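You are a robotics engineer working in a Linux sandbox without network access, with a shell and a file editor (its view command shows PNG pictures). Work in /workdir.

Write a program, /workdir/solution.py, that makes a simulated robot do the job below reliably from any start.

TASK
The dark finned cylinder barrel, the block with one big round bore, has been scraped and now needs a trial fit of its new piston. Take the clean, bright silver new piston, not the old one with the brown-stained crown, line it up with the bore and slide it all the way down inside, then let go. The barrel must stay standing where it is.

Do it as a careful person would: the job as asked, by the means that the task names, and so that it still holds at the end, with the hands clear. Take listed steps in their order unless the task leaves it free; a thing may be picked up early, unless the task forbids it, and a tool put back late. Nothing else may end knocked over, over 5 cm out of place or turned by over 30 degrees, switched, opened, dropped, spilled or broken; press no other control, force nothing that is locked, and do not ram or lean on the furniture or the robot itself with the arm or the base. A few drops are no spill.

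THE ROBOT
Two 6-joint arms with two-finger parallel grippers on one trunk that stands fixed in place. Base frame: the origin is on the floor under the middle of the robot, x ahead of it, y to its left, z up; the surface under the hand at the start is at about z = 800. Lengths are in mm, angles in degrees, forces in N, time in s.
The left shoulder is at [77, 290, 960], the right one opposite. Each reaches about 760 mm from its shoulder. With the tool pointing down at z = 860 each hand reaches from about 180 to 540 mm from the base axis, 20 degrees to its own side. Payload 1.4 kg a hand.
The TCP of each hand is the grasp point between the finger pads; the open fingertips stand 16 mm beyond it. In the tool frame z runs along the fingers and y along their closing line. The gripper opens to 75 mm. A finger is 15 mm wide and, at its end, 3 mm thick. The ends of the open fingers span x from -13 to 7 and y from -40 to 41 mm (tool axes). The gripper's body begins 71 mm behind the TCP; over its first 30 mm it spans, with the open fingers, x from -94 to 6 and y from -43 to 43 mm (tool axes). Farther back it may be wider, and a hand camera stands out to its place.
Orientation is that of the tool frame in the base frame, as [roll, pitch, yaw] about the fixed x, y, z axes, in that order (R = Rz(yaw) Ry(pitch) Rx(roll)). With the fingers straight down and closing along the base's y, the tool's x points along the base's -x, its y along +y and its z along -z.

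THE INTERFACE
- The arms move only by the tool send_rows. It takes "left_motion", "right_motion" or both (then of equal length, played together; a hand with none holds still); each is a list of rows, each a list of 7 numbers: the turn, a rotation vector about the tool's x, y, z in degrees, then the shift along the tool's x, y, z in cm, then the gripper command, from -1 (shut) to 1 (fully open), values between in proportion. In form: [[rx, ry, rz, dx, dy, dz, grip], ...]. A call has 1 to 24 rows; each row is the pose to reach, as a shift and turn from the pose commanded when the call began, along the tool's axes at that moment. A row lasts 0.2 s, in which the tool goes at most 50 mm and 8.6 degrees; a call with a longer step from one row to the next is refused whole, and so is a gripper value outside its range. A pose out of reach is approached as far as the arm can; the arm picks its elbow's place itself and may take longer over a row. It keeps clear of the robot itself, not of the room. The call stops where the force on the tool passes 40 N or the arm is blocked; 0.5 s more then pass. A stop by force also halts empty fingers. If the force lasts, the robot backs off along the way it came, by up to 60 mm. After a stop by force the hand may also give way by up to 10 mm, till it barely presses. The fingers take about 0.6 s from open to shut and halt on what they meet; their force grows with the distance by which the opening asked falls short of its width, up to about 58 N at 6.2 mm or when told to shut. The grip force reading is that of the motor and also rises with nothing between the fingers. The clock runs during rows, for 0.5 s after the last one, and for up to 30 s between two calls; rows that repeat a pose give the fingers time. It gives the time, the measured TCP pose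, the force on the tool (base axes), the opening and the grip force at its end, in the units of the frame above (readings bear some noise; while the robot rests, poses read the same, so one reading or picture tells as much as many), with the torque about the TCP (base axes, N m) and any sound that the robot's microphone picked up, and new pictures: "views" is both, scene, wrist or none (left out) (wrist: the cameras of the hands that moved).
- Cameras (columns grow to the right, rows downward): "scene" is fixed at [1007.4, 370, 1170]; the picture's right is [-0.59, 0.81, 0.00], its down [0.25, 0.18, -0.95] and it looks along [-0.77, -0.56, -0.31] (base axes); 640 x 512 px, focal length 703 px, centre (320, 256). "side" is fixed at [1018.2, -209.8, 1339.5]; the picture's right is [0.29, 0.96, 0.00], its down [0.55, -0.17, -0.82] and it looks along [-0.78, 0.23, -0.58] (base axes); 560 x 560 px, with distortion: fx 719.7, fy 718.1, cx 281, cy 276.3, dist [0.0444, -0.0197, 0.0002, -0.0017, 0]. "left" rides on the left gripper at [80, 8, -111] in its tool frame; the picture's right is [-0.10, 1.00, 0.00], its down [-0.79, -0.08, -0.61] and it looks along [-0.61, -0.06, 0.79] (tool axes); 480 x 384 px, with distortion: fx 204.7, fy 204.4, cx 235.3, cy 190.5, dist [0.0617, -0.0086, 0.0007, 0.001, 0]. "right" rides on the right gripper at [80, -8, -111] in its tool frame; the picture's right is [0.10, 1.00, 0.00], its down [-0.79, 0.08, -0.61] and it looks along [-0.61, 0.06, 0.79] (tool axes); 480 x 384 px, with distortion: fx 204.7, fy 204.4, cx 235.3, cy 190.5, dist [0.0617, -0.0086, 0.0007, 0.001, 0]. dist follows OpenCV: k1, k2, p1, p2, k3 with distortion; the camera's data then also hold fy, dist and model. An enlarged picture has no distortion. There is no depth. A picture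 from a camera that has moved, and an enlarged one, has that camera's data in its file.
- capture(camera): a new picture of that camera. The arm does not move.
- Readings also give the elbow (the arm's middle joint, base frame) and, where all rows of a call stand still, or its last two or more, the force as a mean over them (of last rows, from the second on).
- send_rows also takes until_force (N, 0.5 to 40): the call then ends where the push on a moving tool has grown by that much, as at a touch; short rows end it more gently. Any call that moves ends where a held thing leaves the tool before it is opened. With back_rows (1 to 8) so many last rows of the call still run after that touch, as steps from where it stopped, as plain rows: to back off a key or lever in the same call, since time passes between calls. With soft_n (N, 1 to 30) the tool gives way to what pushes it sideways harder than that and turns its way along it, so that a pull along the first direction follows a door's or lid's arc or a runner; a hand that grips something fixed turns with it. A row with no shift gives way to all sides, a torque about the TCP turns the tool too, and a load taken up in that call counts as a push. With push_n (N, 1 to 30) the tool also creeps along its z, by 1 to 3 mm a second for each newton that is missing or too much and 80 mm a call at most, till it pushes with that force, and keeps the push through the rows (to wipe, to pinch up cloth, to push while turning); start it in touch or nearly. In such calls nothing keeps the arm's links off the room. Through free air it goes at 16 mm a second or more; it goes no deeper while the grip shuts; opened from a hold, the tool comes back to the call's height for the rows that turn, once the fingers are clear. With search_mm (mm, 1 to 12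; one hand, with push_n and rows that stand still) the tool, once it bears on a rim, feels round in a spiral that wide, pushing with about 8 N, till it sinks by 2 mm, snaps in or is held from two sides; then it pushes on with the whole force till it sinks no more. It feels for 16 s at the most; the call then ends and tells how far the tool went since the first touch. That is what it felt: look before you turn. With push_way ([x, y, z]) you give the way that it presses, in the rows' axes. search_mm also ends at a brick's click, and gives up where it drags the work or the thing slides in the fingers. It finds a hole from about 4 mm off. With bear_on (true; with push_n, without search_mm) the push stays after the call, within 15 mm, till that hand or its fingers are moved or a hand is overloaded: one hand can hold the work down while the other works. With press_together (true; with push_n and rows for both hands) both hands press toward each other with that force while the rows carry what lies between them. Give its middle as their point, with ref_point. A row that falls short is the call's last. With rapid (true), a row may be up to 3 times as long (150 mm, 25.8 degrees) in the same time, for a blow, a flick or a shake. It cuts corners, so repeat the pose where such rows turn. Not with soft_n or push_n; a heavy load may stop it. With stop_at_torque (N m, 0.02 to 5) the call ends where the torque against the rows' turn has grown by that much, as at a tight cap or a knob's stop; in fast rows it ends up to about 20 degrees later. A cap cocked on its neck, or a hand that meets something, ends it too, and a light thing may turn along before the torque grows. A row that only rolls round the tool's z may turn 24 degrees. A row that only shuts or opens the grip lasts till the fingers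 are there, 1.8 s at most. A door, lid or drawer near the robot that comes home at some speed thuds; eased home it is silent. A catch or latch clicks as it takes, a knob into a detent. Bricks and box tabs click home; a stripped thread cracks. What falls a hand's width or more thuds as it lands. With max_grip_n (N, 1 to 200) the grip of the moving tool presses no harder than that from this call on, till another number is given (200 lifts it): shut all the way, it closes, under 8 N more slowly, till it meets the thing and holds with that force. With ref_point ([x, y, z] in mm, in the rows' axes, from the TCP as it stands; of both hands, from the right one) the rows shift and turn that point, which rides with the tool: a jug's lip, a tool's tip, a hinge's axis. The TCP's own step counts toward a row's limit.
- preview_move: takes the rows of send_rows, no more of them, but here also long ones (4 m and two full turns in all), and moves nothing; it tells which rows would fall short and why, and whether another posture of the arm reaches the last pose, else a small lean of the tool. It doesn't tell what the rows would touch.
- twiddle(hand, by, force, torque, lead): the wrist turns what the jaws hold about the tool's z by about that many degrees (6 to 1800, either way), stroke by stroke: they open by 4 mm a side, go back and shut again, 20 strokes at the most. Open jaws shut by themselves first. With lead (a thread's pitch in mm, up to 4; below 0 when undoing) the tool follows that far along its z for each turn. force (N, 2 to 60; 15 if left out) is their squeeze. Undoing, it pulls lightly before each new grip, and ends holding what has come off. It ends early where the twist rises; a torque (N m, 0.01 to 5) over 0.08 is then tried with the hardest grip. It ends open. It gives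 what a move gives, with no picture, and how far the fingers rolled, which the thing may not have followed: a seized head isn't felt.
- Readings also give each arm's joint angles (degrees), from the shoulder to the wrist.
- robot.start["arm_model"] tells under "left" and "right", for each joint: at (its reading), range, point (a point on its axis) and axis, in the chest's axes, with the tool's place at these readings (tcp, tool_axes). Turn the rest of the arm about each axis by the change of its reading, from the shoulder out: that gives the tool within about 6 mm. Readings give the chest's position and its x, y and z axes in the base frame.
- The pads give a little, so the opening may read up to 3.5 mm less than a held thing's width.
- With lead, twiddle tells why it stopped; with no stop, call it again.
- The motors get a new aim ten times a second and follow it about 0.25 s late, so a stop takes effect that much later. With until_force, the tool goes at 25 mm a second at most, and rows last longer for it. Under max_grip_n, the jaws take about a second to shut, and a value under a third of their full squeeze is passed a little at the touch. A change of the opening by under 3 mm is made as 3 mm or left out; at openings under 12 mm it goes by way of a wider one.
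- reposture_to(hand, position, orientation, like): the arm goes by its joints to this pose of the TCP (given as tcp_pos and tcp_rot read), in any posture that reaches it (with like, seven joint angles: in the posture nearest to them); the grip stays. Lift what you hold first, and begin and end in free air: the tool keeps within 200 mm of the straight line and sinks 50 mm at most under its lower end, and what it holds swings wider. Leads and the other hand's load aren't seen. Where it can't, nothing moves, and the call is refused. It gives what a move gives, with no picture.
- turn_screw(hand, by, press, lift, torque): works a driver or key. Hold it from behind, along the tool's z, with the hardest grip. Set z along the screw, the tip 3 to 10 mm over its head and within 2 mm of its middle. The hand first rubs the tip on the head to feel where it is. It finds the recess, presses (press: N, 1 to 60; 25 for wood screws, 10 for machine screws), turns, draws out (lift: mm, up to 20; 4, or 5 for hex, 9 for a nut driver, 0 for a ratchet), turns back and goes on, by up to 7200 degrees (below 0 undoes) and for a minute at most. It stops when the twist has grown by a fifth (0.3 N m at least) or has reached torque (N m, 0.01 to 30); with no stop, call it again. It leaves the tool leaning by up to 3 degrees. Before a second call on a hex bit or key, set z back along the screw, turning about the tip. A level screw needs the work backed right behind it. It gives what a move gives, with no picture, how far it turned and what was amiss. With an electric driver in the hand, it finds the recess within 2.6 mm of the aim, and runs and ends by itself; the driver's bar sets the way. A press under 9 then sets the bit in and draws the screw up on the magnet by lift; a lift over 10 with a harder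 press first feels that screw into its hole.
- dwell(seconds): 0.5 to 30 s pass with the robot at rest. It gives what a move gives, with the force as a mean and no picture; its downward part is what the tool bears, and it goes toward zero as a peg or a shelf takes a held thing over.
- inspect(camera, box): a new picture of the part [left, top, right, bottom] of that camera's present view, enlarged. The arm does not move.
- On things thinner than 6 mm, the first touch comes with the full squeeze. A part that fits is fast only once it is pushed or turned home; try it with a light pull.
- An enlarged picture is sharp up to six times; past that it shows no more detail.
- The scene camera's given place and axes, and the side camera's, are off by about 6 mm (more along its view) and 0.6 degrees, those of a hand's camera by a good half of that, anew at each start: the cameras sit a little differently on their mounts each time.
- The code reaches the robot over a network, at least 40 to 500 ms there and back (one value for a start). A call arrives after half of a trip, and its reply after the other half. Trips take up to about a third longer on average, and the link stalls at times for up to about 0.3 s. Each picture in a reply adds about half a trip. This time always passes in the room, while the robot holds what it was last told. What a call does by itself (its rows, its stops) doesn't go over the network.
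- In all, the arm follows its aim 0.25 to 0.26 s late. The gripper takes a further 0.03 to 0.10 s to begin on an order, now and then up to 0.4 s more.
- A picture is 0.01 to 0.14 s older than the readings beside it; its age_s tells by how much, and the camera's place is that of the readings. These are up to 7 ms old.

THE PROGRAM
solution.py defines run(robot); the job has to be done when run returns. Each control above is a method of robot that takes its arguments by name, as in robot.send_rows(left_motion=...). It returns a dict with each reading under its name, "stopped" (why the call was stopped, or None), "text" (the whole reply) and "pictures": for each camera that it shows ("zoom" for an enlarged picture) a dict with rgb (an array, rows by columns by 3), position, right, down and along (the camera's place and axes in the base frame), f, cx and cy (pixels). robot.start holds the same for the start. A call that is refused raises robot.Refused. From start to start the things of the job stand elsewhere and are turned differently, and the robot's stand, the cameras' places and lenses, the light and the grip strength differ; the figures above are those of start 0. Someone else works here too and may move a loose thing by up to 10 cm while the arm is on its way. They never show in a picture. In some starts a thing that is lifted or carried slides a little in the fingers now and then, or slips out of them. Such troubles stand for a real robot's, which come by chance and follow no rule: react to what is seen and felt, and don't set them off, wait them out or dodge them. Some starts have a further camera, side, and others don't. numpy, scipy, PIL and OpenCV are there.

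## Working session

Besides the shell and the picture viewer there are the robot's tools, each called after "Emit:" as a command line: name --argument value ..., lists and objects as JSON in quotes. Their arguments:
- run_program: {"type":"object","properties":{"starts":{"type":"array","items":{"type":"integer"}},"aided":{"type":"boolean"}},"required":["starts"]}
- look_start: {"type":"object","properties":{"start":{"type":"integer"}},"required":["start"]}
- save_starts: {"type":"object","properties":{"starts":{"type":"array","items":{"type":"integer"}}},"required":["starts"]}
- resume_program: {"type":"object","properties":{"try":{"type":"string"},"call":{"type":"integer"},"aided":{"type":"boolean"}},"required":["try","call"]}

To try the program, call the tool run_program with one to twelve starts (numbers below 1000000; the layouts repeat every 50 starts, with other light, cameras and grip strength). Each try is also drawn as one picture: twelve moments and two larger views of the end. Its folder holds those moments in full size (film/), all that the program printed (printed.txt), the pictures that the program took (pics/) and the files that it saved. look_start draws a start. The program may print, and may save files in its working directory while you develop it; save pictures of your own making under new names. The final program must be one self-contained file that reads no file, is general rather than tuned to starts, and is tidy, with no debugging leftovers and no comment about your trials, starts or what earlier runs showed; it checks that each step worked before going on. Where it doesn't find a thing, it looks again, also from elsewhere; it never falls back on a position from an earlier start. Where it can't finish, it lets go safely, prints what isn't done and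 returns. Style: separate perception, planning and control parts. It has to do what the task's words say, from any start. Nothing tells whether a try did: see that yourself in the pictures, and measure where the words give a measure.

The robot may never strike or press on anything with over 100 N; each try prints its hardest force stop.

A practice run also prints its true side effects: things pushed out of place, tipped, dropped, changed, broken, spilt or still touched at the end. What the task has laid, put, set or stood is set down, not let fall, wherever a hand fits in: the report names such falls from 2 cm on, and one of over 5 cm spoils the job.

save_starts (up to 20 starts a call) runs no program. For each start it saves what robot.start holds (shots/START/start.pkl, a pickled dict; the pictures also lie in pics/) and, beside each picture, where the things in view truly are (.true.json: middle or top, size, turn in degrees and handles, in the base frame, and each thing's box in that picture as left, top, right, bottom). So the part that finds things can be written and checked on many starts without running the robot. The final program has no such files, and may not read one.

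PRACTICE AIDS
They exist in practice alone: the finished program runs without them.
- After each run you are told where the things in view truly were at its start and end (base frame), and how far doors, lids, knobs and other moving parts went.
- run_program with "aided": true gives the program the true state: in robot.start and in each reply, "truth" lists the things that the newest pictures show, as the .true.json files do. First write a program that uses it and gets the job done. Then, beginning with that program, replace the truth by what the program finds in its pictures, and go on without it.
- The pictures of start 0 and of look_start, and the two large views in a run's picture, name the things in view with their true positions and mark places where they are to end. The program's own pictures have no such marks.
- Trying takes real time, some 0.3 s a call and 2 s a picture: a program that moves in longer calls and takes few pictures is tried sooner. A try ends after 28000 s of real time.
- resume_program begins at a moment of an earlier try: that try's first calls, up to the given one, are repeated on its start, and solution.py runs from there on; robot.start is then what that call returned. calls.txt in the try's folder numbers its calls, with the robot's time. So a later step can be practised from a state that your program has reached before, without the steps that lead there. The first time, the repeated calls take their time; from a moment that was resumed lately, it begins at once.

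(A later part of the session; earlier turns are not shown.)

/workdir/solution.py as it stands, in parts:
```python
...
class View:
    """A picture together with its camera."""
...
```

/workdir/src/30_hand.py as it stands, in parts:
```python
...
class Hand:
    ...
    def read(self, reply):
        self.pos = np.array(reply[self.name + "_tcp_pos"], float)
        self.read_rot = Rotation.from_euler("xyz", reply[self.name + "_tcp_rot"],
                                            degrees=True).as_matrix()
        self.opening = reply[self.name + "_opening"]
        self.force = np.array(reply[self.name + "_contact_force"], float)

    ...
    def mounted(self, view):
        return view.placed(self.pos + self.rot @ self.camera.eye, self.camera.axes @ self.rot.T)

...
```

```bash
cd /workdir && ls -la . src dev runs && cat src/00_head.py src/10_perception.py
```

```text
.:
total 68
drwxr-xr-x  8 agent agent  4096 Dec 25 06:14 .
drwxr-xr-x 22 root  root   4096 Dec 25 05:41 ..
drwxr-xr-x  2 agent agent  4096 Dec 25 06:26 dev
drwxr-xr-x  2 agent agent  4096 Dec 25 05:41 pics
drwxr-xr-x  7 agent agent  4096 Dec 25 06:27 runs
drwxr-xr-x 62 agent agent  4096 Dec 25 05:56 shots
-rw-r--r--  1 agent agent 34917 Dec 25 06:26 solution.py
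drwxr-xr-x  2 agent agent  4096 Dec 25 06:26 src
drwxr-xr-x  3 agent agent  4096 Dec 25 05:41 start0

dev:
total 2760
drwxr-xr-x 2 agent agent    4096 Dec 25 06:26 .
drwxr-xr-x 8 agent agent    4096 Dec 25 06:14 ..
-rw-r--r-- 1 agent agent    3480 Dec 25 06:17 a.txt
-rw-r--r-- 1 agent agent    3480 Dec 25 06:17 b.txt
-rw-r--r-- 1 agent agent    2872 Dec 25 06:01 base.py
-rw-r--r-- 1 agent agent    1136 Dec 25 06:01 e1.py
-rw-r--r-- 1 agent agent     601 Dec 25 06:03 e2.py
-rw-r--r-- 1 agent agent    1090 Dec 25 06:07 e3.py
-rw-r--r-- 1 agent agent    4669 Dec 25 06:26 e4.py
-rw-r--r-- 1 agent agent    1460 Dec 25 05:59 kin.py
-rw-r--r-- 1 agent agent     517 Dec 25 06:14 lib.py
-rw-r--r-- 1 agent agent    3011 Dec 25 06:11 m1.py
-rw-r--r-- 1 agent agent     718 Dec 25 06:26 m4.py
-rw-r--r-- 1 agent agent     367 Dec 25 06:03 ms.py
-rw-r--r-- 1 agent agent     257 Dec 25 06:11 pio.py
-rw-r--r-- 1 agent agent 1013717 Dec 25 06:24 s.png
-rw-r--r-- 1 agent agent 1714641 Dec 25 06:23 s1.png
-rw-r--r-- 1 agent agent     829 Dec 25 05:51 sheet.py
-rw-r--r-- 1 agent agent     854 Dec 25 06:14 t1.py
-rw-r--r-- 1 agent agent    1082 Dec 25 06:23 t2.py
-rw-r--r-- 1 agent agent    1842 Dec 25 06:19 t3.py
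-rw-r--r-- 1 agent agent     617 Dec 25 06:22 t4.py
-rw-r--r-- 1 agent agent     623 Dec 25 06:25 t5.py
-rw-r--r-- 1 agent agent    1043 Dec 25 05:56 truth.py

runs:
total 28
drwxr-xr-x 7 agent agent 4096 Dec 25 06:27 .
drwxr-xr-x 8 agent agent 4096 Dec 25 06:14 ..
drwxr-xr-x 3 agent agent 4096 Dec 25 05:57 004_start3
drwxr-xr-x 4 agent agent 4096 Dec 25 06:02 005_start0
drwxr-xr-x 4 agent agent 4096 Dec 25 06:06 006_start0
drwxr-xr-x 4 agent agent 4096 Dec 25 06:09 007_start0
drwxr-xr-x 4 agent agent 4096 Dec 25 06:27 008_start0

src:
total 48
drwxr-xr-x 2 agent agent  4096 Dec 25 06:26 .
drwxr-xr-x 8 agent agent  4096 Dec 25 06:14 ..
-rw-r--r-- 1 agent agent  1717 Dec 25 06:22 00_head.py
-rw-r--r-- 1 agent agent 17900 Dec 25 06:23 10_perception.py
-rw-r--r-- 1 agent agent  5115 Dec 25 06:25 20_planning.py
-rw-r--r-- 1 agent agent  4798 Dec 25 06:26 30_hand.py
"""Trial fit of the new piston in the cylinder barrel.

Lengths are in mm, angles in degrees, forces in N; places are in the base frame.
"""
import copy
from dataclasses import dataclass

import cv2
import numpy as np
from scipy.ndimage import uniform_filter1d
from scipy.spatial.transform import Rotation

UP = np.array([0.0, 0.0, 1.0])

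BENCH_Z = 800.0
PISTON_RADIUS = 24.7
CROWN_RADIUS = 24.6
PISTON_HEIGHT = 38.0            # crown's edge to skirt's end
NOTCH_DEPTH = 32.0              # crown's edge to the notches in the skirt
RING_DEPTHS = (4.0, 7.5, 11.5)
BORE_RADIUS = 25.0
BARREL_HEIGHT = 88.0
CROWN_Z = BENCH_Z + PISTON_HEIGHT
DECK_Z = BENCH_Z + BARREL_HEIGHT
WORK_X, WORK_Y = (330.0, 820.0), (-380.0, 380.0)    # the part of the bench that is searched

# A fingertip's outline in tool axes, y counted from the pad's face.
FINGER_EDGES = (((5.3, 6.5, -4.0), (5.3, 3.3, 15.0)),
                ((5.3, 2.8, 16.0), (5.3, 0.8, 16.0)),
                ((3.0, 0.0, 15.8), (-3.8, 0.0, 14.4)),
                ((-4.5, 0.0, 14.0), (-14.0, 0.0, 5.0)))

GOOD_FIT = 0.58
FAIR_FIT = 0.42


def unit(v):
    return v / np.linalg.norm(v, axis=-1, keepdims=True)


def flat(v):
    return v * [1.0, 1.0, 0.0]


def turn_matrix(rotation_vector):
    return Rotation.from_rotvec(rotation_vector, degrees=True).as_matrix()


def turn_vector(matrix):
    return Rotation.from_matrix(matrix).as_rotvec(degrees=True)


def turn_between(a, b):
    """The shortest rotation vector that takes the unit vector a to b."""
    normal = np.cross(a, b)
    sine = np.linalg.norm(normal)
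    return normal / max(sine, 1e-9) * np.degrees(np.arctan2(sine, a @ b))


def angle_between(a, b):
    return np.linalg.norm(turn_between(a, b))


# ---------------------------------------------------------------- perception

class View:
    """A picture together with its camera."""

    def __init__(self, picture):
        self.rgb = np.asarray(picture["rgb"], np.float32)
        self.eye = np.array(picture["position"], float)
        self.axes = np.array([picture[k] for k in ("right", "down", "along")], float)
        self.focal = np.array([picture["f"], picture.get("fy", picture["f"])], float)
        self.middle = np.array([picture["cx"], picture["cy"]], float)
        self.lens = np.array(picture.get("dist", np.zeros(5)), float)
        self.size = np.array(self.rgb.shape[1::-1])

    def project(self, points):
        """Pixels of points; those behind or far beside the camera land outside the picture."""
        local = (points - self.eye) @ self.axes.T
        depth = np.maximum(local[..., 2], 1e-3)
        x, y = np.clip(local[..., 0] / depth, -2, 2), np.clip(local[..., 1] / depth, -2, 2)
        if self.lens.any():
            k1, k2, p1, p2, k3 = self.lens
            r2 = x * x + y * y
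            gain = 1 + r2 * (k1 + r2 * (k2 + r2 * k3))
            x, y = (x * gain + 2 * p1 * x * y + p2 * (r2 + 2 * x * x),
                    y * gain + 2 * p2 * x * y + p1 * (r2 + 2 * y * y))
        return np.stack([x, y], -1) * self.focal + self.middle

    def shows(self, pixels):
        return np.all((pixels >= 1) & (pixels <= self.size - 2), axis=-1)

    def scale_at(self, point):
        """Pixels to a mm."""
        return self.focal[0] / np.maximum((point - self.eye) @ self.axes[2], 1.0)

    def placed(self, eye, axes):
        """The same picture and lens with the camera at another place."""
        view = copy.copy(self)
        view.eye, view.axes = eye, axes
        return view

    def box_round(self, point, span):
        """The part of the picture that shows `span` mm round a point, or None."""
        middle = self.project(point)
        if not self.shows(middle):
            return None
        half = np.minimum(self.size / 2, self.size / self.size[1] * span / 2 * self.scale_at(point))
        middle = np.clip(middle, half, self.size - half)
        return [int(round(v)) for v in (*(middle - half), *(middle + half))]


def sample(image, pixels):
    pixels = pixels.astype(np.float32)
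    return cv2.remap(image, pixels, None, cv2.INTER_LINEAR, borderMode=cv2.BORDER_REPLICATE)


def lookup(image, pixels, *layer):
    columns = np.clip(np.rint(pixels[..., 0]), 0, image.shape[1] - 1).astype(int)
    rows = np.clip(np.rint(pixels[..., 1]), 0, image.shape[0] - 1).astype(int)
    return image[(rows, columns, *layer)]


def curve_normals(pixels):
    tangent = np.gradient(pixels, axis=-2) + 1e-9
    return unit(tangent[..., ::-1] * [-1, 1])


@dataclass
class Round:
    """The piston (by the middle of its crown) or the bore (by the middle of its mouth)."""
    centre: np.ndarray
    axis: np.ndarray
    quality: float = 0.0

    def facing(self, eye):
        """Two directions across the axis, the first toward the eye, and the eye's distance."""
        toward = eye - self.centre
        toward = toward - (toward @ self.axis)[..., None] * self.axis
        return unit(toward), np.cross(self.axis, unit(toward)), np.linalg.norm(toward, axis=-1)

    def points(self, eye, angles, depths, radius):
        """Points on a cylinder round the axis; angle 0 (radians) faces the eye."""
        front, side, _ = self.facing(eye)
        angles, depths = np.broadcast_arrays(angles, depths)
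        ring = (np.cos(angles)[..., None] * front[..., None, :]
                + np.sin(angles)[..., None] * side[..., None, :])
        return self.centre[..., None, :] + radius * ring - depths[..., None] * self.axis

    def nudged(self, step, eye):
        front, side, _ = self.facing(eye)
        axis = unit(self.axis + np.radians(step[3]) * front + np.radians(step[4]) * side)
        return Round(self.centre + step[:3], axis)


def piston_outline(piston, eye, density):
    """The piston's visible curves, as (kind, weight in the quality, points)."""
    def arc(start, end, depth, radius=PISTON_RADIUS):
        count = max(3, int(abs(end - start) * radius * density))
        return piston.points(eye, np.linspace(start, end, count), depth, radius)

    limb = np.arccos(PISTON_RADIUS / np.maximum(piston.facing(eye)[2], 26.0))[..., None]
    height = unit(eye - np.mean(np.atleast_2d(piston.centre), axis=0)) @ piston.axis
    flank = np.linspace(3.0, NOTCH_DEPTH - 1, max(3, int(36 * density)))
    curves = [("edge", 1.0, piston.points(eye, side * limb, flank, PISTON_RADIUS))
              for side in (-1, 1)]
    curves.append(("edge", 1.0, arc(-1.3, 1.3, 0.0, CROWN_RADIUS)))
    if height > 0.2:
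        curves.append(("edge", 1.0, arc(1.5, 2 * np.pi - 1.5, 0.0, CROWN_RADIUS)))
    curves += [("edge", 0.5, arc(-1.25, 1.25, depth)) for depth in (NOTCH_DEPTH, PISTON_HEIGHT)]
    curves += [("line", 1.0, arc(-1.25, 1.25, depth)) for depth in RING_DEPTHS]
    return curves


def bore_outline(bore, eye, density):
    angles = np.linspace(-np.pi, np.pi, int(240 * density), endpoint=False)
    return [("rim", 1.0, bore.points(eye, angles, 0.0, BORE_RADIUS))]


def finger_outline(rot, opening):
    """The outline of the fingertips as their own camera sees it, for a TCP given as a Round."""
    def outline(tcp, eye, density):
        curves = []
        for side in (-1, 1):
            for start, end in FINGER_EDGES:
                count = max(3, int(1.5 * density * np.linalg.norm(np.subtract(end, start))))
                edge = (np.linspace(start, end, count) + [0, opening / 2, 0]) * [1, side, 1]
                curves.append(("rim", 1.0, tcp.centre[..., None, :] + edge[::side] @ rot.T))
        return curves
    return outline


def piston_mask(view, piston, margin=1.0):
    """Nonzero where the piston hides what lies behind it."""
    angles = np.linspace(-np.pi, np.pi, 60)
    ends = [piston.points(view.eye, angles, depth, PISTON_RADIUS + margin)
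            for depth in (-margin, PISTON_HEIGHT + margin)]
    hull = cv2.convexHull(np.rint(view.project(np.vstack(ends))).astype(np.int32))
    return cv2.fillConvexPoly(np.zeros(view.rgb.shape[:2], np.uint8), hull, 1)


def match_curve(view, image, kind, points, reach, hidden):
    """Seeks a curve in the picture, within `reach` mm to either side of where it is expected.

    Gives its pixels, normals, the offsets found (px) and how clear each is (0 to 1).
    """
    pixels = view.project(points)
    normals = curve_normals(pixels)
    scale = float(np.mean(view.scale_at(points)))
    step = max(0.5, reach * scale / 12)
    half = max(1, round((1.1 * scale if kind == "line" else max(1.0, 0.3 * scale)) / step))
    count = int(np.ceil(reach * scale / step)) + 1
    offsets = np.arange(-count - half, count + half + 1) * step
    profile = sample(image, pixels[:, None] + offsets[:, None] * normals[:, None])
    profile = uniform_filter1d(profile, 3 if kind == "rim" else 5, axis=0, mode="nearest")
    inner, between, outer = profile[:, :-2 * half], profile[:, half:-half], profile[:, 2 * half:]
    level = (inner + outer).mean(-1) / 2
    if kind == "line":
        response = (np.minimum(inner, outer) + (inner + outer) / 2 - 2 * between).mean(-1) / 2
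        clarity = response / (0.06 * level + 2)
    elif kind == "rim":
        response = (outer - inner).mean(-1)
        clarity = response / (0.5 * level + 4)
    else:
        response = np.sqrt(((outer - inner) ** 2).mean(-1))
        clarity = response / (0.06 * level + 2)
    offsets = offsets[half:-half]
    peak = (response[:, 1:-1] >= response[:, :-2]) & (response[:, 1:-1] > response[:, 2:])
    clarity = np.where(peak, np.maximum(clarity[:, 1:-1], 0), 0)
    nearness = np.exp(-0.5 * (offsets[1:-1] / (0.7 * reach * scale)) ** 2)
    best = np.argmax(np.sqrt(clarity) * nearness, axis=1)
    rows = np.arange(len(best))
    before, at, after = (response[rows, best + k] for k in range(3))
    shift = 0.5 * (before - after) / np.minimum(before - 2 * at + after, -1e-6)
    clarity = clarity[rows, best] ** 2
    seen = view.shows(pixels)
    if hidden is not None:
        seen &= lookup(hidden, pixels) == 0
    return (pixels, normals, offsets[best + 1] + step * np.clip(shift, -1, 1),
            clarity / (1 + clarity), seen)


def fit(view, outline, guess, hidden=None, sway=6.0, reaches=(3, 3, 2, 2, 1.4, 1.0, 0.7, 0.7)):
    """Draws a guess onto the edges in the picture; `sway` is how far its axis may be off."""
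    scale = view.scale_at(guess.centre)
    image = cv2.GaussianBlur(view.rgb, (0, 0), max(0.6, 0.18 * scale))
    pose = guess
    for reach in reaches:
        curves = outline(pose, view.eye, 0.8)
        matches = [match_curve(view, image, kind, points, max(reach, 1.5 / scale), hidden)
                   for kind, _, points in curves]
        pixels, normals, offsets, clarity, seen = map(np.concatenate, zip(*matches))
        slopes = []
        for step in np.eye(5) * 0.01:
            moved = outline(pose.nudged(step, view.eye), view.eye, 0.8)
            moved = np.concatenate([points for _, _, points in moved])
            if len(moved) != len(pixels):
                return Round(pose.centre, pose.axis)
            slopes.append(((view.project(moved) - pixels) * normals).sum(1) / 0.01)
        slopes, misses = np.array(slopes).T / scale, offsets / scale
        front, side, _ = pose.facing(view.eye)
        lean = np.degrees([(guess.axis - pose.axis) @ front, (guess.axis - pose.axis) @ side])
        spread = max(0.3 * reach, 0.5 / scale)
        damping = np.diag([1e-4] * 3 + [(3 * spread / sway) ** 2] * 2)
        step = np.zeros(5)
        for width in (3, 2, 1, 1, 1):
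            weights = seen * clarity / (1 + ((misses - slopes @ step) / (width * spread)) ** 2) ** 2
            step = np.linalg.solve(slopes.T * weights @ slopes + damping,
                                   slopes.T * weights @ misses + damping @ np.r_[0, 0, 0, lean])
        pose = pose.nudged(step, view.eye)
        if not 0.6 < view.scale_at(pose.centre) / scale < 1.6:
            return Round(guess.centre, guess.axis)
    share = seen * np.concatenate([np.full(len(points), weight) for _, weight, points in curves])
    agreement = clarity * np.exp(-0.5 * ((misses - slopes @ step) / spread) ** 2)
    pose.quality = float(agreement @ (share > 0) / max(share.sum(), 0.3 * len(share)))
    return pose


def edge_maps(view, scale, tolerance):
    """How clear an edge runs near each pixel, for 16 directions of rising brightness."""
    grey = cv2.GaussianBlur(view.rgb.mean(2), (0, 0), max(0.6, 0.35 * scale))
    gy, gx = np.gradient(grey * max(1.0, 0.6 * scale))
    contrast = np.hypot(gx, gy) / (0.03 * grey + 1.5)
    strength = contrast ** 2 / (1 + contrast ** 2)
    direction = np.arctan2(gy, gx)
    width = 2 * max(1, round(tolerance * scale)) + 1
    disc = cv2.getStructuringElement(cv2.MORPH_ELLIPSE, (width, width))
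    layers = [strength * np.maximum(np.cos(direction - k * np.pi / 8), 0) ** 8 for k in range(16)]
    layers = [cv2.blur(cv2.dilate(layer.astype(np.float32), disc), (3, 3)) for layer in layers]
    return grey, np.stack(layers, -1)


def edge_support(view, maps, kind, points):
    """For each of many placings of a curve, how well the edges run along it."""
    pixels = view.project(points)
    normals = curve_normals(pixels)
    way = np.rint(np.arctan2(normals[..., 1], normals[..., 0]) * 8 / np.pi).astype(int)
    along, against, left, right = (lookup(maps, pixels, (way + k) % 16) for k in (0, 8, 4, 12))
    if kind == "edge":
        along = np.maximum(along, against)
    elif kind == "line":
        along = (along + against) / 2
    elif kind == "rim":
        along = along - 0.3 * against
    return (along - 0.5 * np.maximum(left, right)) * view.shows(pixels), pixels


def piston_scores(view, grey, maps, placings):
    curves = piston_outline(placings, view.eye, 0.16)
    weights = (1.5, 1.5) + tuple(weight for _, weight, _ in curves[2:])
    support = sum(weight * edge_support(view, maps, kind, points)[0].mean(1)
                  for weight, (kind, _, points) in zip(weights, curves)) / sum(weights)
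    skirt = placings.points(view.eye, np.tile(np.linspace(-1.1, 1.1, 6), 2),
                            np.repeat([16.0, 28.0], 6), PISTON_RADIUS)
    crown = placings.points(view.eye, np.linspace(-1.5, 1.5, 8), 0.0, 12.0)
    for points in (skirt, crown):
        colour = np.median(lookup(view.rgb, view.project(points)), axis=1)
        brightness = colour.mean(1) / np.percentile(grey, 70)
        tint = np.ptp(colour, axis=1) / (colour.max(1) + 1)
        support -= np.maximum(0.5 - brightness, 0) + np.maximum(tint - 0.25, 0)
    return support


def bore_scores(view, grey, maps, placings, hidden=None):
    (kind, _, points), = bore_outline(placings, view.eye, 0.15)
    support, pixels = edge_support(view, maps, kind, points)
    angles = np.linspace(-np.pi, np.pi, 16, endpoint=False)
    inside = view.project(placings.points(view.eye, angles, 0.0, np.tile([[19.0], [9.0]], (8, 1))))
    dark = np.clip(1.5 - 4 * lookup(grey, inside) / np.percentile(grey, 70), 0, 1)
    open_rim = 1.0 if hidden is None else lookup(hidden, pixels) == 0
    open_inside = 1.0 if hidden is None else lookup(hidden, inside) == 0
    return (support * open_rim).mean(1) - ((1 - dark) * open_inside).mean(1)


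class Placer:
    """Ranks many possible places of a thing by the edges in one picture."""

    def __init__(self, view, scores, near, tolerance):
        self.view, self.scores, self.tolerance = view, scores, tolerance
        self.grey, self.maps = edge_maps(view, float(view.scale_at(near)), tolerance)

    def best(self, centres, axis, count):
        """The best few centres, no two of them alike in the picture."""
        view = self.view
        centres = centres[view.shows(view.project(centres))]
        if not len(centres):
            return []
        values = np.concatenate([self.scores(view, self.grey, self.maps, Round(part, axis))
                                 for part in np.array_split(centres, len(centres) // 4000 + 1)])
        pixels, scales = view.project(centres), view.scale_at(centres)
        found = []
        while len(found) < count and np.isfinite(values.max()):
            k = np.argmax(values)
            found.append(Round(centres[k], axis, float(values[k])))
            alike = np.linalg.norm(pixels - pixels[k], axis=1) < 8 * self.tolerance * scales[k]
            values[alike] = -np.inf
        return found


def bench_grid(height, step=2.5):
    x, y = np.meshgrid(np.arange(*WORK_X, step), np.arange(*WORK_Y, step))
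    return np.column_stack([x.ravel(), y.ravel(), np.full(x.size, height)])


def sight_grid(view, centre, across, along, step=2.0, ratio=1.045):
    """Centres round a guess: `across` mm beside the line of sight, `along` mm on it."""
    distance = np.linalg.norm(centre - view.eye)
    sight = (centre - view.eye) / distance
    side = unit(np.cross(sight, view.axes[1]))
    offsets = np.arange(-across, across + step / 2, step)
    a, b = (v.reshape(-1, 1) for v in np.meshgrid(offsets, offsets))
    rays = unit(distance * sight + a * side + b * np.cross(sight, side))
    count = int(round(along / distance / (ratio - 1)))
    return np.concatenate([view.eye + rays * distance * ratio ** k
                           for k in range(-count, count + 1)])


def best_of(fits):
    return max(fits, key=lambda found: found.quality)


def find(view, outline, scores, guess, spread, sway, hidden=None):
    """The best fit near a guess, sought ever more widely till one is good."""
    best = fit(view, outline, guess, hidden, sway)
    if best.quality > GOOD_FIT:
        return best
    placer = Placer(view, scores, guess.centre, 1.2)
    placings = placer.best(sight_grid(view, guess.centre, spread, spread), guess.axis, 3)
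    best = best_of([best] + [fit(view, outline, placing, hidden, sway) for placing in placings])
    for placing in placings[:2]:
        if best.quality > GOOD_FIT:
            break
        nearby = sight_grid(view, placing.centre, 6, 0.06 * np.linalg.norm(guess.centre - view.eye))
        leans = [guess.nudged([0, 0, 0, a * sway, b * sway], view.eye).axis
                 for a in (-0.7, 0, 0.7) for b in (-0.7, 0, 0.7)]
        leaning = [found for axis in leans for found in placer.best(nearby, axis, 1)]
        leaning.sort(key=lambda found: -found.quality)
        best = best_of([best] + [fit(view, outline, found, hidden, sway) for found in leaning[:3]])
    return best


def find_piston(view, guess, spread, sway):
    best = find(view, piston_outline, piston_scores, guess, spread, sway)
    ring_pitch = np.mean(np.diff(RING_DEPTHS)) * best.axis
    if best.quality < GOOD_FIT:
        shifted = [Round(best.centre + k * ring_pitch, best.axis) for k in (-1, 1)]
        best = best_of([best] + [fit(view, piston_outline, each, sway=sway) for each in shifted])
    return best


def find_bore(view, guess, spread, sway, piston=None):
    """A piston may hide a part of the bore."""
    hidden = None if piston is None else piston_mask(view, piston)
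    return find(view, bore_outline, lambda *args: bore_scores(*args, hidden), guess, spread, sway,
                hidden)


def find_fingers(view, pos, rot, opening):
    """Where the TCP lies by the fingertips in the hand's own picture."""
    outline = finger_outline(rot, opening)

    def scores(view, grey, maps, placings):
        return np.mean([edge_support(view, maps, kind, points)[0].mean(1)
                        for kind, _, points in outline(placings, view.eye, 0.3)], axis=0)

    centres = sight_grid(view, pos, 14, 18, step=1.0, ratio=1.015)
    placings = Placer(view, scores, pos, 0.5).best(centres, rot[:, 2], 2)
    return best_of([fit(view, outline, placing, reaches=(2, 1.4, 1.0, 0.7, 0.7))
                    for placing in placings])
```

```bash
cd /workdir && cat src/20_planning.py src/30_hand.py dev/e4.py dev/m4.py dev/lib.py dev/ms.py
```

```text
# ------------------------------------------------------------------ planning

TIP_CORNER = np.array([5.3, 0.0, 16.0])     # the fingertips' lowest corner, in tool axes
GRIP_DEPTH = 16.0                           # how far that corner lies under the crown
GRIP_BEYOND = 2.5                           # and how far past the piston's axis
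HOVER_GAP = 22.0                            # between the skirt and the deck on arrival
TRAVEL_Z = 965.0
BARREL_REACH = 72.0                         # the fins' farthest corner from the bore's axis
HAND_HULL = np.array([[x, side * y, z] for side in (-1, 1) for x, y, z in
                      ((5, 42, 16), (5, 50, -20), (5, 68, -55), (-40, 68, -60), (95, 25, -115))])


def tool_rot(azimuth, tilt):
    """Fingers leaning `tilt` from straight down toward `azimuth`, closing level."""
    return Rotation.from_euler("xyz", [180.0, tilt, azimuth + 180.0], degrees=True).as_matrix()


def grip_pos(crown, rot):
    """Where the TCP is while the fingers hold an upright piston with its crown at that place."""
    return crown + GRIP_BEYOND * unit(flat(rot[:, 2])) - GRIP_DEPTH * UP - rot @ TIP_CORNER


def standoff(rot):
    """From the grip back to the place from which the hand looks at the piston."""
    return 55.0 * UP - 45.0 * unit(flat(rot[:, 2]))


def hover_crown(bore):
    return bore + (PISTON_HEIGHT + HOVER_GAP) * UP


class ArmModel:
    """An arm's kinematics."""

    def __init__(self, start, name):
        model = start["arm_model"][name]
        chest, axes = np.array(start["chest position"]), np.array(start["chest axes"])
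        joints = [k for k, axis in enumerate(model["axis"]) if any(axis)]
        self.zero = np.array(model["at"])[joints]
        self.limits = np.array(model["range"])[joints].T
        self.points = chest + np.array(model["point"])[joints] @ axes
        self.axes = unit(np.array(model["axis"])[joints] @ axes)
        self.pos = chest + np.array(model["tcp"]) @ axes
        self.rot = (np.array(model["tool_axes"]) @ axes).T

    def azimuth(self, point):
        away = point - self.points[0]
        return np.degrees(np.arctan2(away[1], away[0]))

    def forward(self, angles):
        """The tool's place and axes, and their change per degree of each joint."""
        rot, shift, points, axes = np.eye(3), np.zeros(3), [], []
        for point, axis, turn in zip(self.points, self.axes,
                                     turn_matrix(self.axes * (angles - self.zero)[:, None])):
            points.append(rot @ point + shift)
            axes.append(rot @ axis)
            shift, rot = shift + rot @ (point - turn @ point), rot @ turn
        pos = rot @ self.pos + shift
        return pos, rot @ self.rot, np.hstack([np.radians(np.cross(axes, pos - points)), axes]).T

    def elbow_bend(self, pos, rot):
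        """How far the elbow is bent at that pose; None if the pose is out of reach."""
        angles = self.zero
        for _ in range(40):
            at_pos, at_rot, slopes = self.forward(angles)
            miss = np.r_[pos - at_pos, turn_vector(rot @ at_rot.T)]
            if np.abs(miss).max() < 0.3:
                return angles[2]
            step = np.linalg.solve(slopes.T @ slopes + 1e-3 * np.eye(6), slopes.T @ miss)
            angles = np.clip(angles + step / max(1.0, np.abs(step).max() / 20), *self.limits)
        return None


@dataclass
class Plan:
    hand: str
    tilt: float
    azimuth: float
    cost: float

    @property
    def rot(self):
        return tool_rot(self.azimuth, self.tilt)


def barrel_clearance(crown, rot, bore):
    """The least room between the barrel and the hand as it comes in to grip."""
    hull = grip_pos(crown, rot) + HAND_HULL @ rot.T
    hull = np.vstack([hull + share * standoff(rot) for share in (0.0, 0.5, 1.0)])
    beside = np.linalg.norm(flat(hull - bore), axis=1) - BARREL_REACH
    return np.maximum(beside, hull[:, 2] - DECK_Z - 10).min()


def reach_cost(model, crown, rot):
    bend = model.elbow_bend(grip_pos(crown, rot), rot)
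    return np.inf if bend is None else max(0.0, 35.0 - bend) ** 2 / 25


def plan_grip(models, crown, bore):
    """The hand and the lean of its fingers that best serve both the grip and the fitting."""
    plans = []
    for name, model in models.items():
        for tilt in np.arange(40.0, 63.0, 2.0):
            cost = (tilt - 40) + reach_cost(model, hover_crown(bore),
                                            tool_rot(model.azimuth(bore), tilt))
            for swing in (0, -12, 12, -24, 24, -36, 36):
                if cost + abs(swing) / 3 >= min([plan.cost for plan in plans], default=np.inf):
                    break
                azimuth = model.azimuth(crown) + swing
                rot = tool_rot(azimuth, tilt)
                crowding = max(0.0, 20.0 - barrel_clearance(crown, rot, bore)) ** 2 / 15
                plans.append(Plan(name, tilt, azimuth,
                                  cost + abs(swing) / 3 + crowding + reach_cost(model, crown, rot)))
    return min((plan for plan in plans if np.isfinite(plan.cost)), key=lambda plan: plan.cost,
               default=None)


# ------------------------------------------------------------------- control

OPENING = 75.0
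GRIP_FORCE = 35.0


class Hand:
    """One arm with its gripper and camera.

    The tool truly leans some degrees from where it is read. `lean` holds what the camera has
    shown of that, and `rot` is the tool's orientation corrected by it.
    """

    def __init__(self, robot, name):
        self.robot, self.name = robot, name
        self.model = ArmModel(robot.start, name)
        self.lean = np.eye(3)
        self.grip = 1.0
        self.read(robot.start)
        self.aim_pos, self.aim_rot = self.pos, self.read_rot
        camera = View(robot.start["pictures"][name])
        self.camera = camera.placed((camera.eye - self.pos) @ self.rot, camera.axes @ self.rot)
        self.camera_quality = 0.0

    @property
    def rot(self):
        return self.read_rot @ self.lean

    def read(self, reply):
        self.pos = np.array(reply[self.name + "_tcp_pos"], float)
        self.read_rot = Rotation.from_euler("xyz", reply[self.name + "_tcp_rot"],
                                            degrees=True).as_matrix()
        self.opening = reply[self.name + "_opening"]
        self.force = np.array(reply[self.name + "_contact_force"], float)

    def send(self, steps, **options):
        """Plays (shift, turn) steps, given in base axes from the present aim."""
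        rows = [[*(turn @ self.aim_rot), *(shift @ self.aim_rot / 10), self.grip]
                for shift, turn in steps]
        reply = self.robot.send_rows(**{self.name + "_motion": np.array(rows).tolist()}, **options)
        self.read(reply)
        shift, turn = steps[-1]
        if reply["stopped"] or "push_n" in options:
            self.aim_pos, self.aim_rot = self.pos, self.read_rot
        else:
            self.aim_pos, self.aim_rot = self.aim_pos + shift, turn_matrix(turn) @ self.aim_rot
        return reply

    def move_by(self, shift, turn=np.zeros(3), stride=12.0, **options):
        count = int(np.ceil(max(np.linalg.norm(shift) / stride, np.linalg.norm(turn) / 6, 1)))
        shares = np.linspace(0, 1, min(count, 24) + 1)[1:]
        return self.send([(shift * share, turn * share) for share in shares], **options)

    def travel(self, pos, rot, stride=32.0):
        """A long move; says whether it ran through."""
        turn = turn_vector(rot @ self.lean.T @ self.aim_rot.T)
        return not self.move_by(pos - self.aim_pos, turn, stride)["stopped"]

    def settle(self, pos, rot, tolerance=2.0, tries=3):
        """Corrects by the readings till the tool is there."""
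        for _ in range(tries):
            shift, turn = pos - self.pos, turn_vector(rot @ self.rot.T)
            if np.linalg.norm(shift) < tolerance and np.linalg.norm(turn) < 1.0:
                break
            self.move_by(shift, turn)

    def set_opening(self, opening):
        self.grip = 2 * opening / OPENING - 1
        return self.send([(np.zeros(3), np.zeros(3))] * 2, max_grip_n=GRIP_FORCE)

    def mounted(self, view):
        return view.placed(self.pos + self.rot @ self.camera.eye, self.camera.axes @ self.rot.T)

    def picture(self):
        return self.mounted(View(self.robot.capture(camera=self.name)["pictures"][self.name]))

    def close_up(self, point, span):
        box = self.mounted(self.camera).box_round(point, span)
        if box is None:
            return None
        reply = self.robot.inspect(camera=self.name, box=box)
        self.read(reply)
        return self.mounted(View(reply["pictures"]["zoom"]))

    def calibrate_camera(self):
        """Corrects the camera's place on the hand by where it sees the open fingertips."""
        if self.camera_quality < FAIR_FIT:
            view = self.close_up(self.pos + self.rot @ TIP_CORNER, 95)
            tcp = find_fingers(view, self.pos, self.rot, self.opening)
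            log('fingers', ((tcp.centre - self.pos) @ self.rot).round(1), round(tcp.quality, 2))
            if tcp.quality > max(self.camera_quality, 0.25):
                self.camera.eye = self.camera.eye - (tcp.centre - self.pos) @ self.rot
                self.camera_quality = tcp.quality

    def level_by(self, upright, *others):
        """Corrects the lean by a thing known to be upright; gives the things corrected too."""
        turn = turn_matrix(turn_between(upright.axis, UP))
        self.lean = self.read_rot.T @ turn @ self.rot
        return [Round(self.pos + turn @ (thing.centre - self.pos), turn @ thing.axis, thing.quality)
                for thing in (upright, *others)]

    def to_tool(self, thing):
        return Round((thing.centre - self.pos) @ self.rot, thing.axis @ self.rot, thing.quality)

    def from_tool(self, thing):
        return Round(self.pos + self.rot @ thing.centre, self.rot @ thing.axis, thing.quality)


import time
def log(*a): print(*a)
def fmt(t): return f'{t.centre.round(1)} {np.degrees(t.axis[:2]).round(1)} q{t.quality:.2f}'
SAVED=[]
def keep(tag,view,**kw):
    import pickle
    SAVED.append(dict(tag=tag,rgb=view.rgb.astype(np.uint8),eye=view.eye,axes=view.axes,focal=view.focal,middle=view.middle,lens=view.lens,
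        **{k:((v.centre,v.axis,v.quality) if isinstance(v,Round) else v) for k,v in kw.items()}))
def dump():
    import pickle; pickle.dump(SAVED,open('views.pkl','wb'))
def tell(robot,cam='scene'):
    r=robot.capture(camera=cam)
    for o in r.get('truth',[]):
        if o['name'] in('new piston','cylinder barrel'): print('   truth',o['name'],o['centre'],'tilt',o['tilt'],'yaw',o['yaw'])
def survey(robot,scores,finder,height,tag):
    out=[]
    for cam in('side','scene'):
        if cam not in robot.start['pictures']: continue
        view=View(robot.start['pictures'][cam])
        for pl in Placer(view,scores,np.array([570,0,height]),1.5).best(bench_grid(height),UP,3):
            z=View(robot.inspect(camera=cam,box=view.box_round(pl.centre-(15*UP if height<850 else 0),100))['pictures']['zoom'])
            f=finder(z,pl,10,2); log(tag,cam,fmt(f)); keep('survey_'+tag+'_'+cam,z,**{tag:f})
            if f.quality>FAIR_FIT:
                ray=unit(f.centre-z.eye); out.append(f.centre+0.5*ray*(height-f.centre[2])/ray[2]); break
    p=out[0]; p[2]=height; return p
def upto_hover(robot):
    hands={n:Hand(robot,n) for n in('left','right')}
    P=survey(robot,piston_scores,find_piston,CROWN_Z,'piston'); B=survey(robot,bore_scores,find_bore,DECK_Z,'bore')
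    plan=plan_grip({n:h.model for n,h in hands.items()},P,B); log(plan)
    h=hands[plan.hand]; o=hands['left' if plan.hand=='right' else 'right']
    h.calibrate_camera()
    o.travel(np.array([250,420 if o.name=='left' else -420,1010.]),tool_rot(0,0))
    R=plan.rot; look=grip_pos(P,R)+standoff(R)
    over=look-60*unit(flat(R[:,2])); over[2]=TRAVEL_Z
    h.travel(over,R); h.travel(look,R,20); h.calibrate_camera()
    pis=Round(P,UP); spread,sway=35,7
    for stage in (1,.35,0,0,0):
        if stage!=1:
            h.settle(grip_pos(pis.centre,R)+stage*standoff(R),R,1.5 if stage==0 else 4)
        v=h.close_up(pis.centre-18*UP,70+2*spread); t=time.time(); pis=find_piston(v,pis,spread,sway); keep('approach',v,piston=pis)
        log('approach',stage,fmt(pis),round(time.time()-t,1)); pis,=h.level_by(pis); spread,sway=8,3
        err=grip_pos(pis.centre,R)-h.pos; log('   err',err.round(1),turn_vector(R@h.rot.T).round(1),'lean',turn_vector(h.lean).round(1))
        if stage==0 and np.linalg.norm(err)<2.5: break
    held=h.to_tool(pis); r=h.set_opening(0); log('opening',h.opening,r[h.name+'_finger_force'],'held',fmt(held))
    def see_held():
        g=h.from_tool(held); v=h.close_up(g.centre-18*UP,85); f=find_piston(v,g,8,4); keep('held',v,piston=f); return h.to_tool(f)
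    held=see_held(); log('held',fmt(held))
    Rb=tool_rot(h.model.azimuth(B),plan.tilt); hov=grip_pos(hover_crown(B),Rb)
    up=h.pos-30*unit(flat(R[:,2])); up[2]=TRAVEL_Z
    h.travel(up,R,20); held=see_held(); log('held',fmt(held))
    hov[2]=TRAVEL_Z; h.travel(hov,Rb)
    return h,held,Round(B,UP)
def measure(h,held,bore,spread=6,sway=3,tag='fit'):
    g=h.from_tool(held); v=h.close_up((g.centre+bore.centre)/2-4*UP,np.linalg.norm(g.centre-bore.centre)+45+2*spread); t=time.time()
    pis=find_piston(v,g,6,3); bore=find_bore(v,bore,spread,sway,pis); keep(tag,v,piston=pis,bore=bore)
    held=h.to_tool(pis); bore,pis=h.level_by(bore,pis)
    u=unit(flat(h.rot[:,2])); M=np.array([u,np.cross(UP,u),UP])
    off=pis.centre-PISTON_HEIGHT*pis.axis-bore.centre
    log(tag,'off uvz',(M@off).round(2),'tilt',np.degrees(M@pis.axis)[:2].round(1),f'q {pis.quality:.2f} {bore.quality:.2f} bore',bore.centre.round(1),'held',held.centre.round(1),'F',(M@h.force).round(0),round(time.time()-t,1))
    return held,bore,pis,off
def fixed_views(robot,bore,tag):
    for cam in('side','scene'):
        if cam not in robot.start['pictures']: continue
        view=View(robot.start['pictures'][cam]); b=[s['bore'] for s in SAVED if s['tag']=='survey_bore_'+cam][-1]
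        z=View(robot.inspect(camera=cam,box=view.box_round(b[0]+20*UP,110))['pictures']['zoom']); keep(tag+'_'+cam,z,bore=b)
def align(h,held,bore,gap,tries=5,tol=.6):
    for k in range(tries):
        held,bore,pis,off=measure(h,held,bore)
        turn=turn_between(pis.axis,UP); foot=pis.centre-PISTON_HEIGHT*pis.axis
        if np.linalg.norm(off[:2])<tol and np.linalg.norm(turn)<1 and abs(off[2]-gap)<4: break
        T=turn_matrix(turn); h.settle(bore.centre+gap*UP+T@(h.pos-foot),T@h.rot,tol,2)
    return held,bore,pis,off
def run(robot):
  try:
    h,held,bore=upto_hover(robot)
    held,bore,pis,off=measure(h,held,bore,30,4)
    held,bore,pis,off=align(h,held,bore,13,3,2)
    held,bore,pis,off=align(h,held,bore,5)
    fixed_views(robot,bore,'fit'); tell(robot)
    Z=np.zeros(3)
    for k in range(8):
        r=h.move_by(-4*UP,stride=2); held,bore,pis,off=measure(h,held,bore,tag='down')
        if off[2]<-14: break
    fixed_views(robot,bore,'down'); tell(robot)
    if off[2]<-5:
        r=h.set_opening(62); log([l for l in r['text'].split('\n') if not l.startswith(('left','right','chest'))]); tell(robot); robot.dwell(seconds=2); tell(robot)
        h.move_by(60*UP); tell(robot); fixed_views(robot,bore,'end')
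  finally: dump()
import sys,glob,time
sys.path.insert(0,'/workdir/dev')
exec(''.join(open(f).read() for f in sorted(glob.glob('/workdir/src/[01]*.py'))))
from pio import loadpic
from sheet import sheet,load
from truth import truth
def draw(view,items,im=None):
    im=view.rgb.astype(np.uint8).copy() if im is None else im
    for outline,pose,col in items:
        for kind,_,P in outline(pose,view.eye,.35):
            for q in view.project(P): cv2.circle(im,tuple(np.rint(q*16).astype(int)),10,col,-1,cv2.LINE_AA,4)
    return im
import sys,cv2
sys.path.insert(0,'/workdir/dev')
from sheet import sheet
cols=int(sys.argv[1]); w,h=map(int,sys.argv[2].split('x'))
ims=[]
for f in sys.argv[3:]:
    im=cv2.imread(f)[...,::-1].copy(); cv2.putText(im,'/'.join(f.split('/')[-3:]).replace('pics/','').replace('.png',''),(5,18),0,.5,(255,255,0),1); ims.append(im)
sheet(ims,cols,w,h,'/workdir/dev/s.png')
```

```bash
cd /workdir && python - <<'E'
p='src/30_hand.py'; s=open(p).read()
s=s.replace("""        reply = self.robot.inspect(camera=self.name, box=box)
        self.read(reply)
        return self.mounted(View(reply["pictures"]["zoom"]))
""","""        zoom = self.robot.inspect(camera=self.name, box=box)["pictures"]["zoom"]
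        return self.mounted(View(zoom))
""")
open(p,'w').write(s)
E
cat src/*.py dev/e4.py dev/m4.py > solution.py; cat runs/008_start0/printed.txt; cat runs/008_start0/calls.txt; ls runs/008_start0/pics; cat runs/008_start0/pics/*zoom*.json | tail -60
```

```text
piston side [ 607.5 -119.3  845. ] [-0.  -0.2] q0.75
piston scene [ 618.1 -126.9  848.3] [-0.3  0.4] q0.72
bore side [532.8  41.2 891.9] [ 0.1 -0.2] q0.82
bore scene [541.4  28.9 894.3] [-0.5  0.3] q0.78
Plan(hand='right', tilt=np.float64(40.0), azimuth=np.float64(18.423574077764414), cost=np.float64(0.0))
Traceback (most recent call last):
  File "solution.py", line 732, in run
    h,held,bore=upto_hover(robot)
                ~~~~~~~~~~^^^^^^^
  File "solution.py", line 688, in upto_hover
    h.calibrate_camera()
    ~~~~~~~~~~~~~~~~~~^^
  File "solution.py", line 637, in calibrate_camera
    view = self.close_up(self.pos + self.rot @ TIP_CORNER, 95)
  File "solution.py", line 631, in close_up
    self.read(reply)
    ~~~~~~~~~^^^^^^^
  File "solution.py", line 579, in read
    self.pos = np.array(reply[self.name + "_tcp_pos"], float)
                        ~~~~~^^^^^^^^^^^^^^^^^^^^^^^^
KeyError: 'right_tcp_pos'
1 2.3 s inspect
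2 5.3 s inspect
3 6.9 s inspect
4 8.0 s inspect
5 9.1 s inspect
000_left.json
000_left.png
000_right.json
000_right.png
000_scene.json
000_scene.png
000_side.json
000_side.png
001_zoom.json
001_zoom.png
002_zoom.json
002_zoom.png
004_zoom.json
004_zoom.png
005_zoom.json
005_zoom.png
006_zoom.json
006_zoom.png
{"position": [1018.2, -209.8, 1339.5], "right": [0.2853, 0.9584, 0.0], "down": [0.5542, -0.165, -0.8159], "along": [-0.782, 0.2328, -0.5782], "f": 3640.0, "cx": 453.7, "cy": -700.3, "age_s": 0.064}{"position": [1007.4, 370.0, 1170.0], "right": [-0.5919, 0.806, 0.0], "down": [0.2499, 0.1835, -0.9507], "along": [-0.7663, -0.5627, -0.3101], "f": 3601.2, "cx": 1223.7, "cy": -440.3, "age_s": 0.081}{"position": [1018.2, -209.8, 1339.5], "right": [0.2853, 0.9584, 0.0], "down": [0.5542, -0.165, -0.8159], "along": [-0.782, 0.2328, -0.5782], "f": 3943.9, "cx": -289.3, "cy": -25.7, "age_s": 0.06}{"position": [1007.4, 370.0, 1170.0], "right": [-0.5919, 0.806, 0.0], "down": [0.2499, 0.1835, -0.9507], "along": [-0.7663, -0.5627, -0.3101], "f": 3303.8, "cx": 317.7, "cy": -173.8, "age_s": 0.037}{"position": [219.2, -153.6, 1109.0], "right": [-0.1073, 0.9942, 0.0015], "down": [0.7957, 0.0849, 0.5996], "along": [0.5961, 0.0655, -0.8003], "f": 599.8, "cx": 236.7, "cy": 268.4, "age_s": 0.046}
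```

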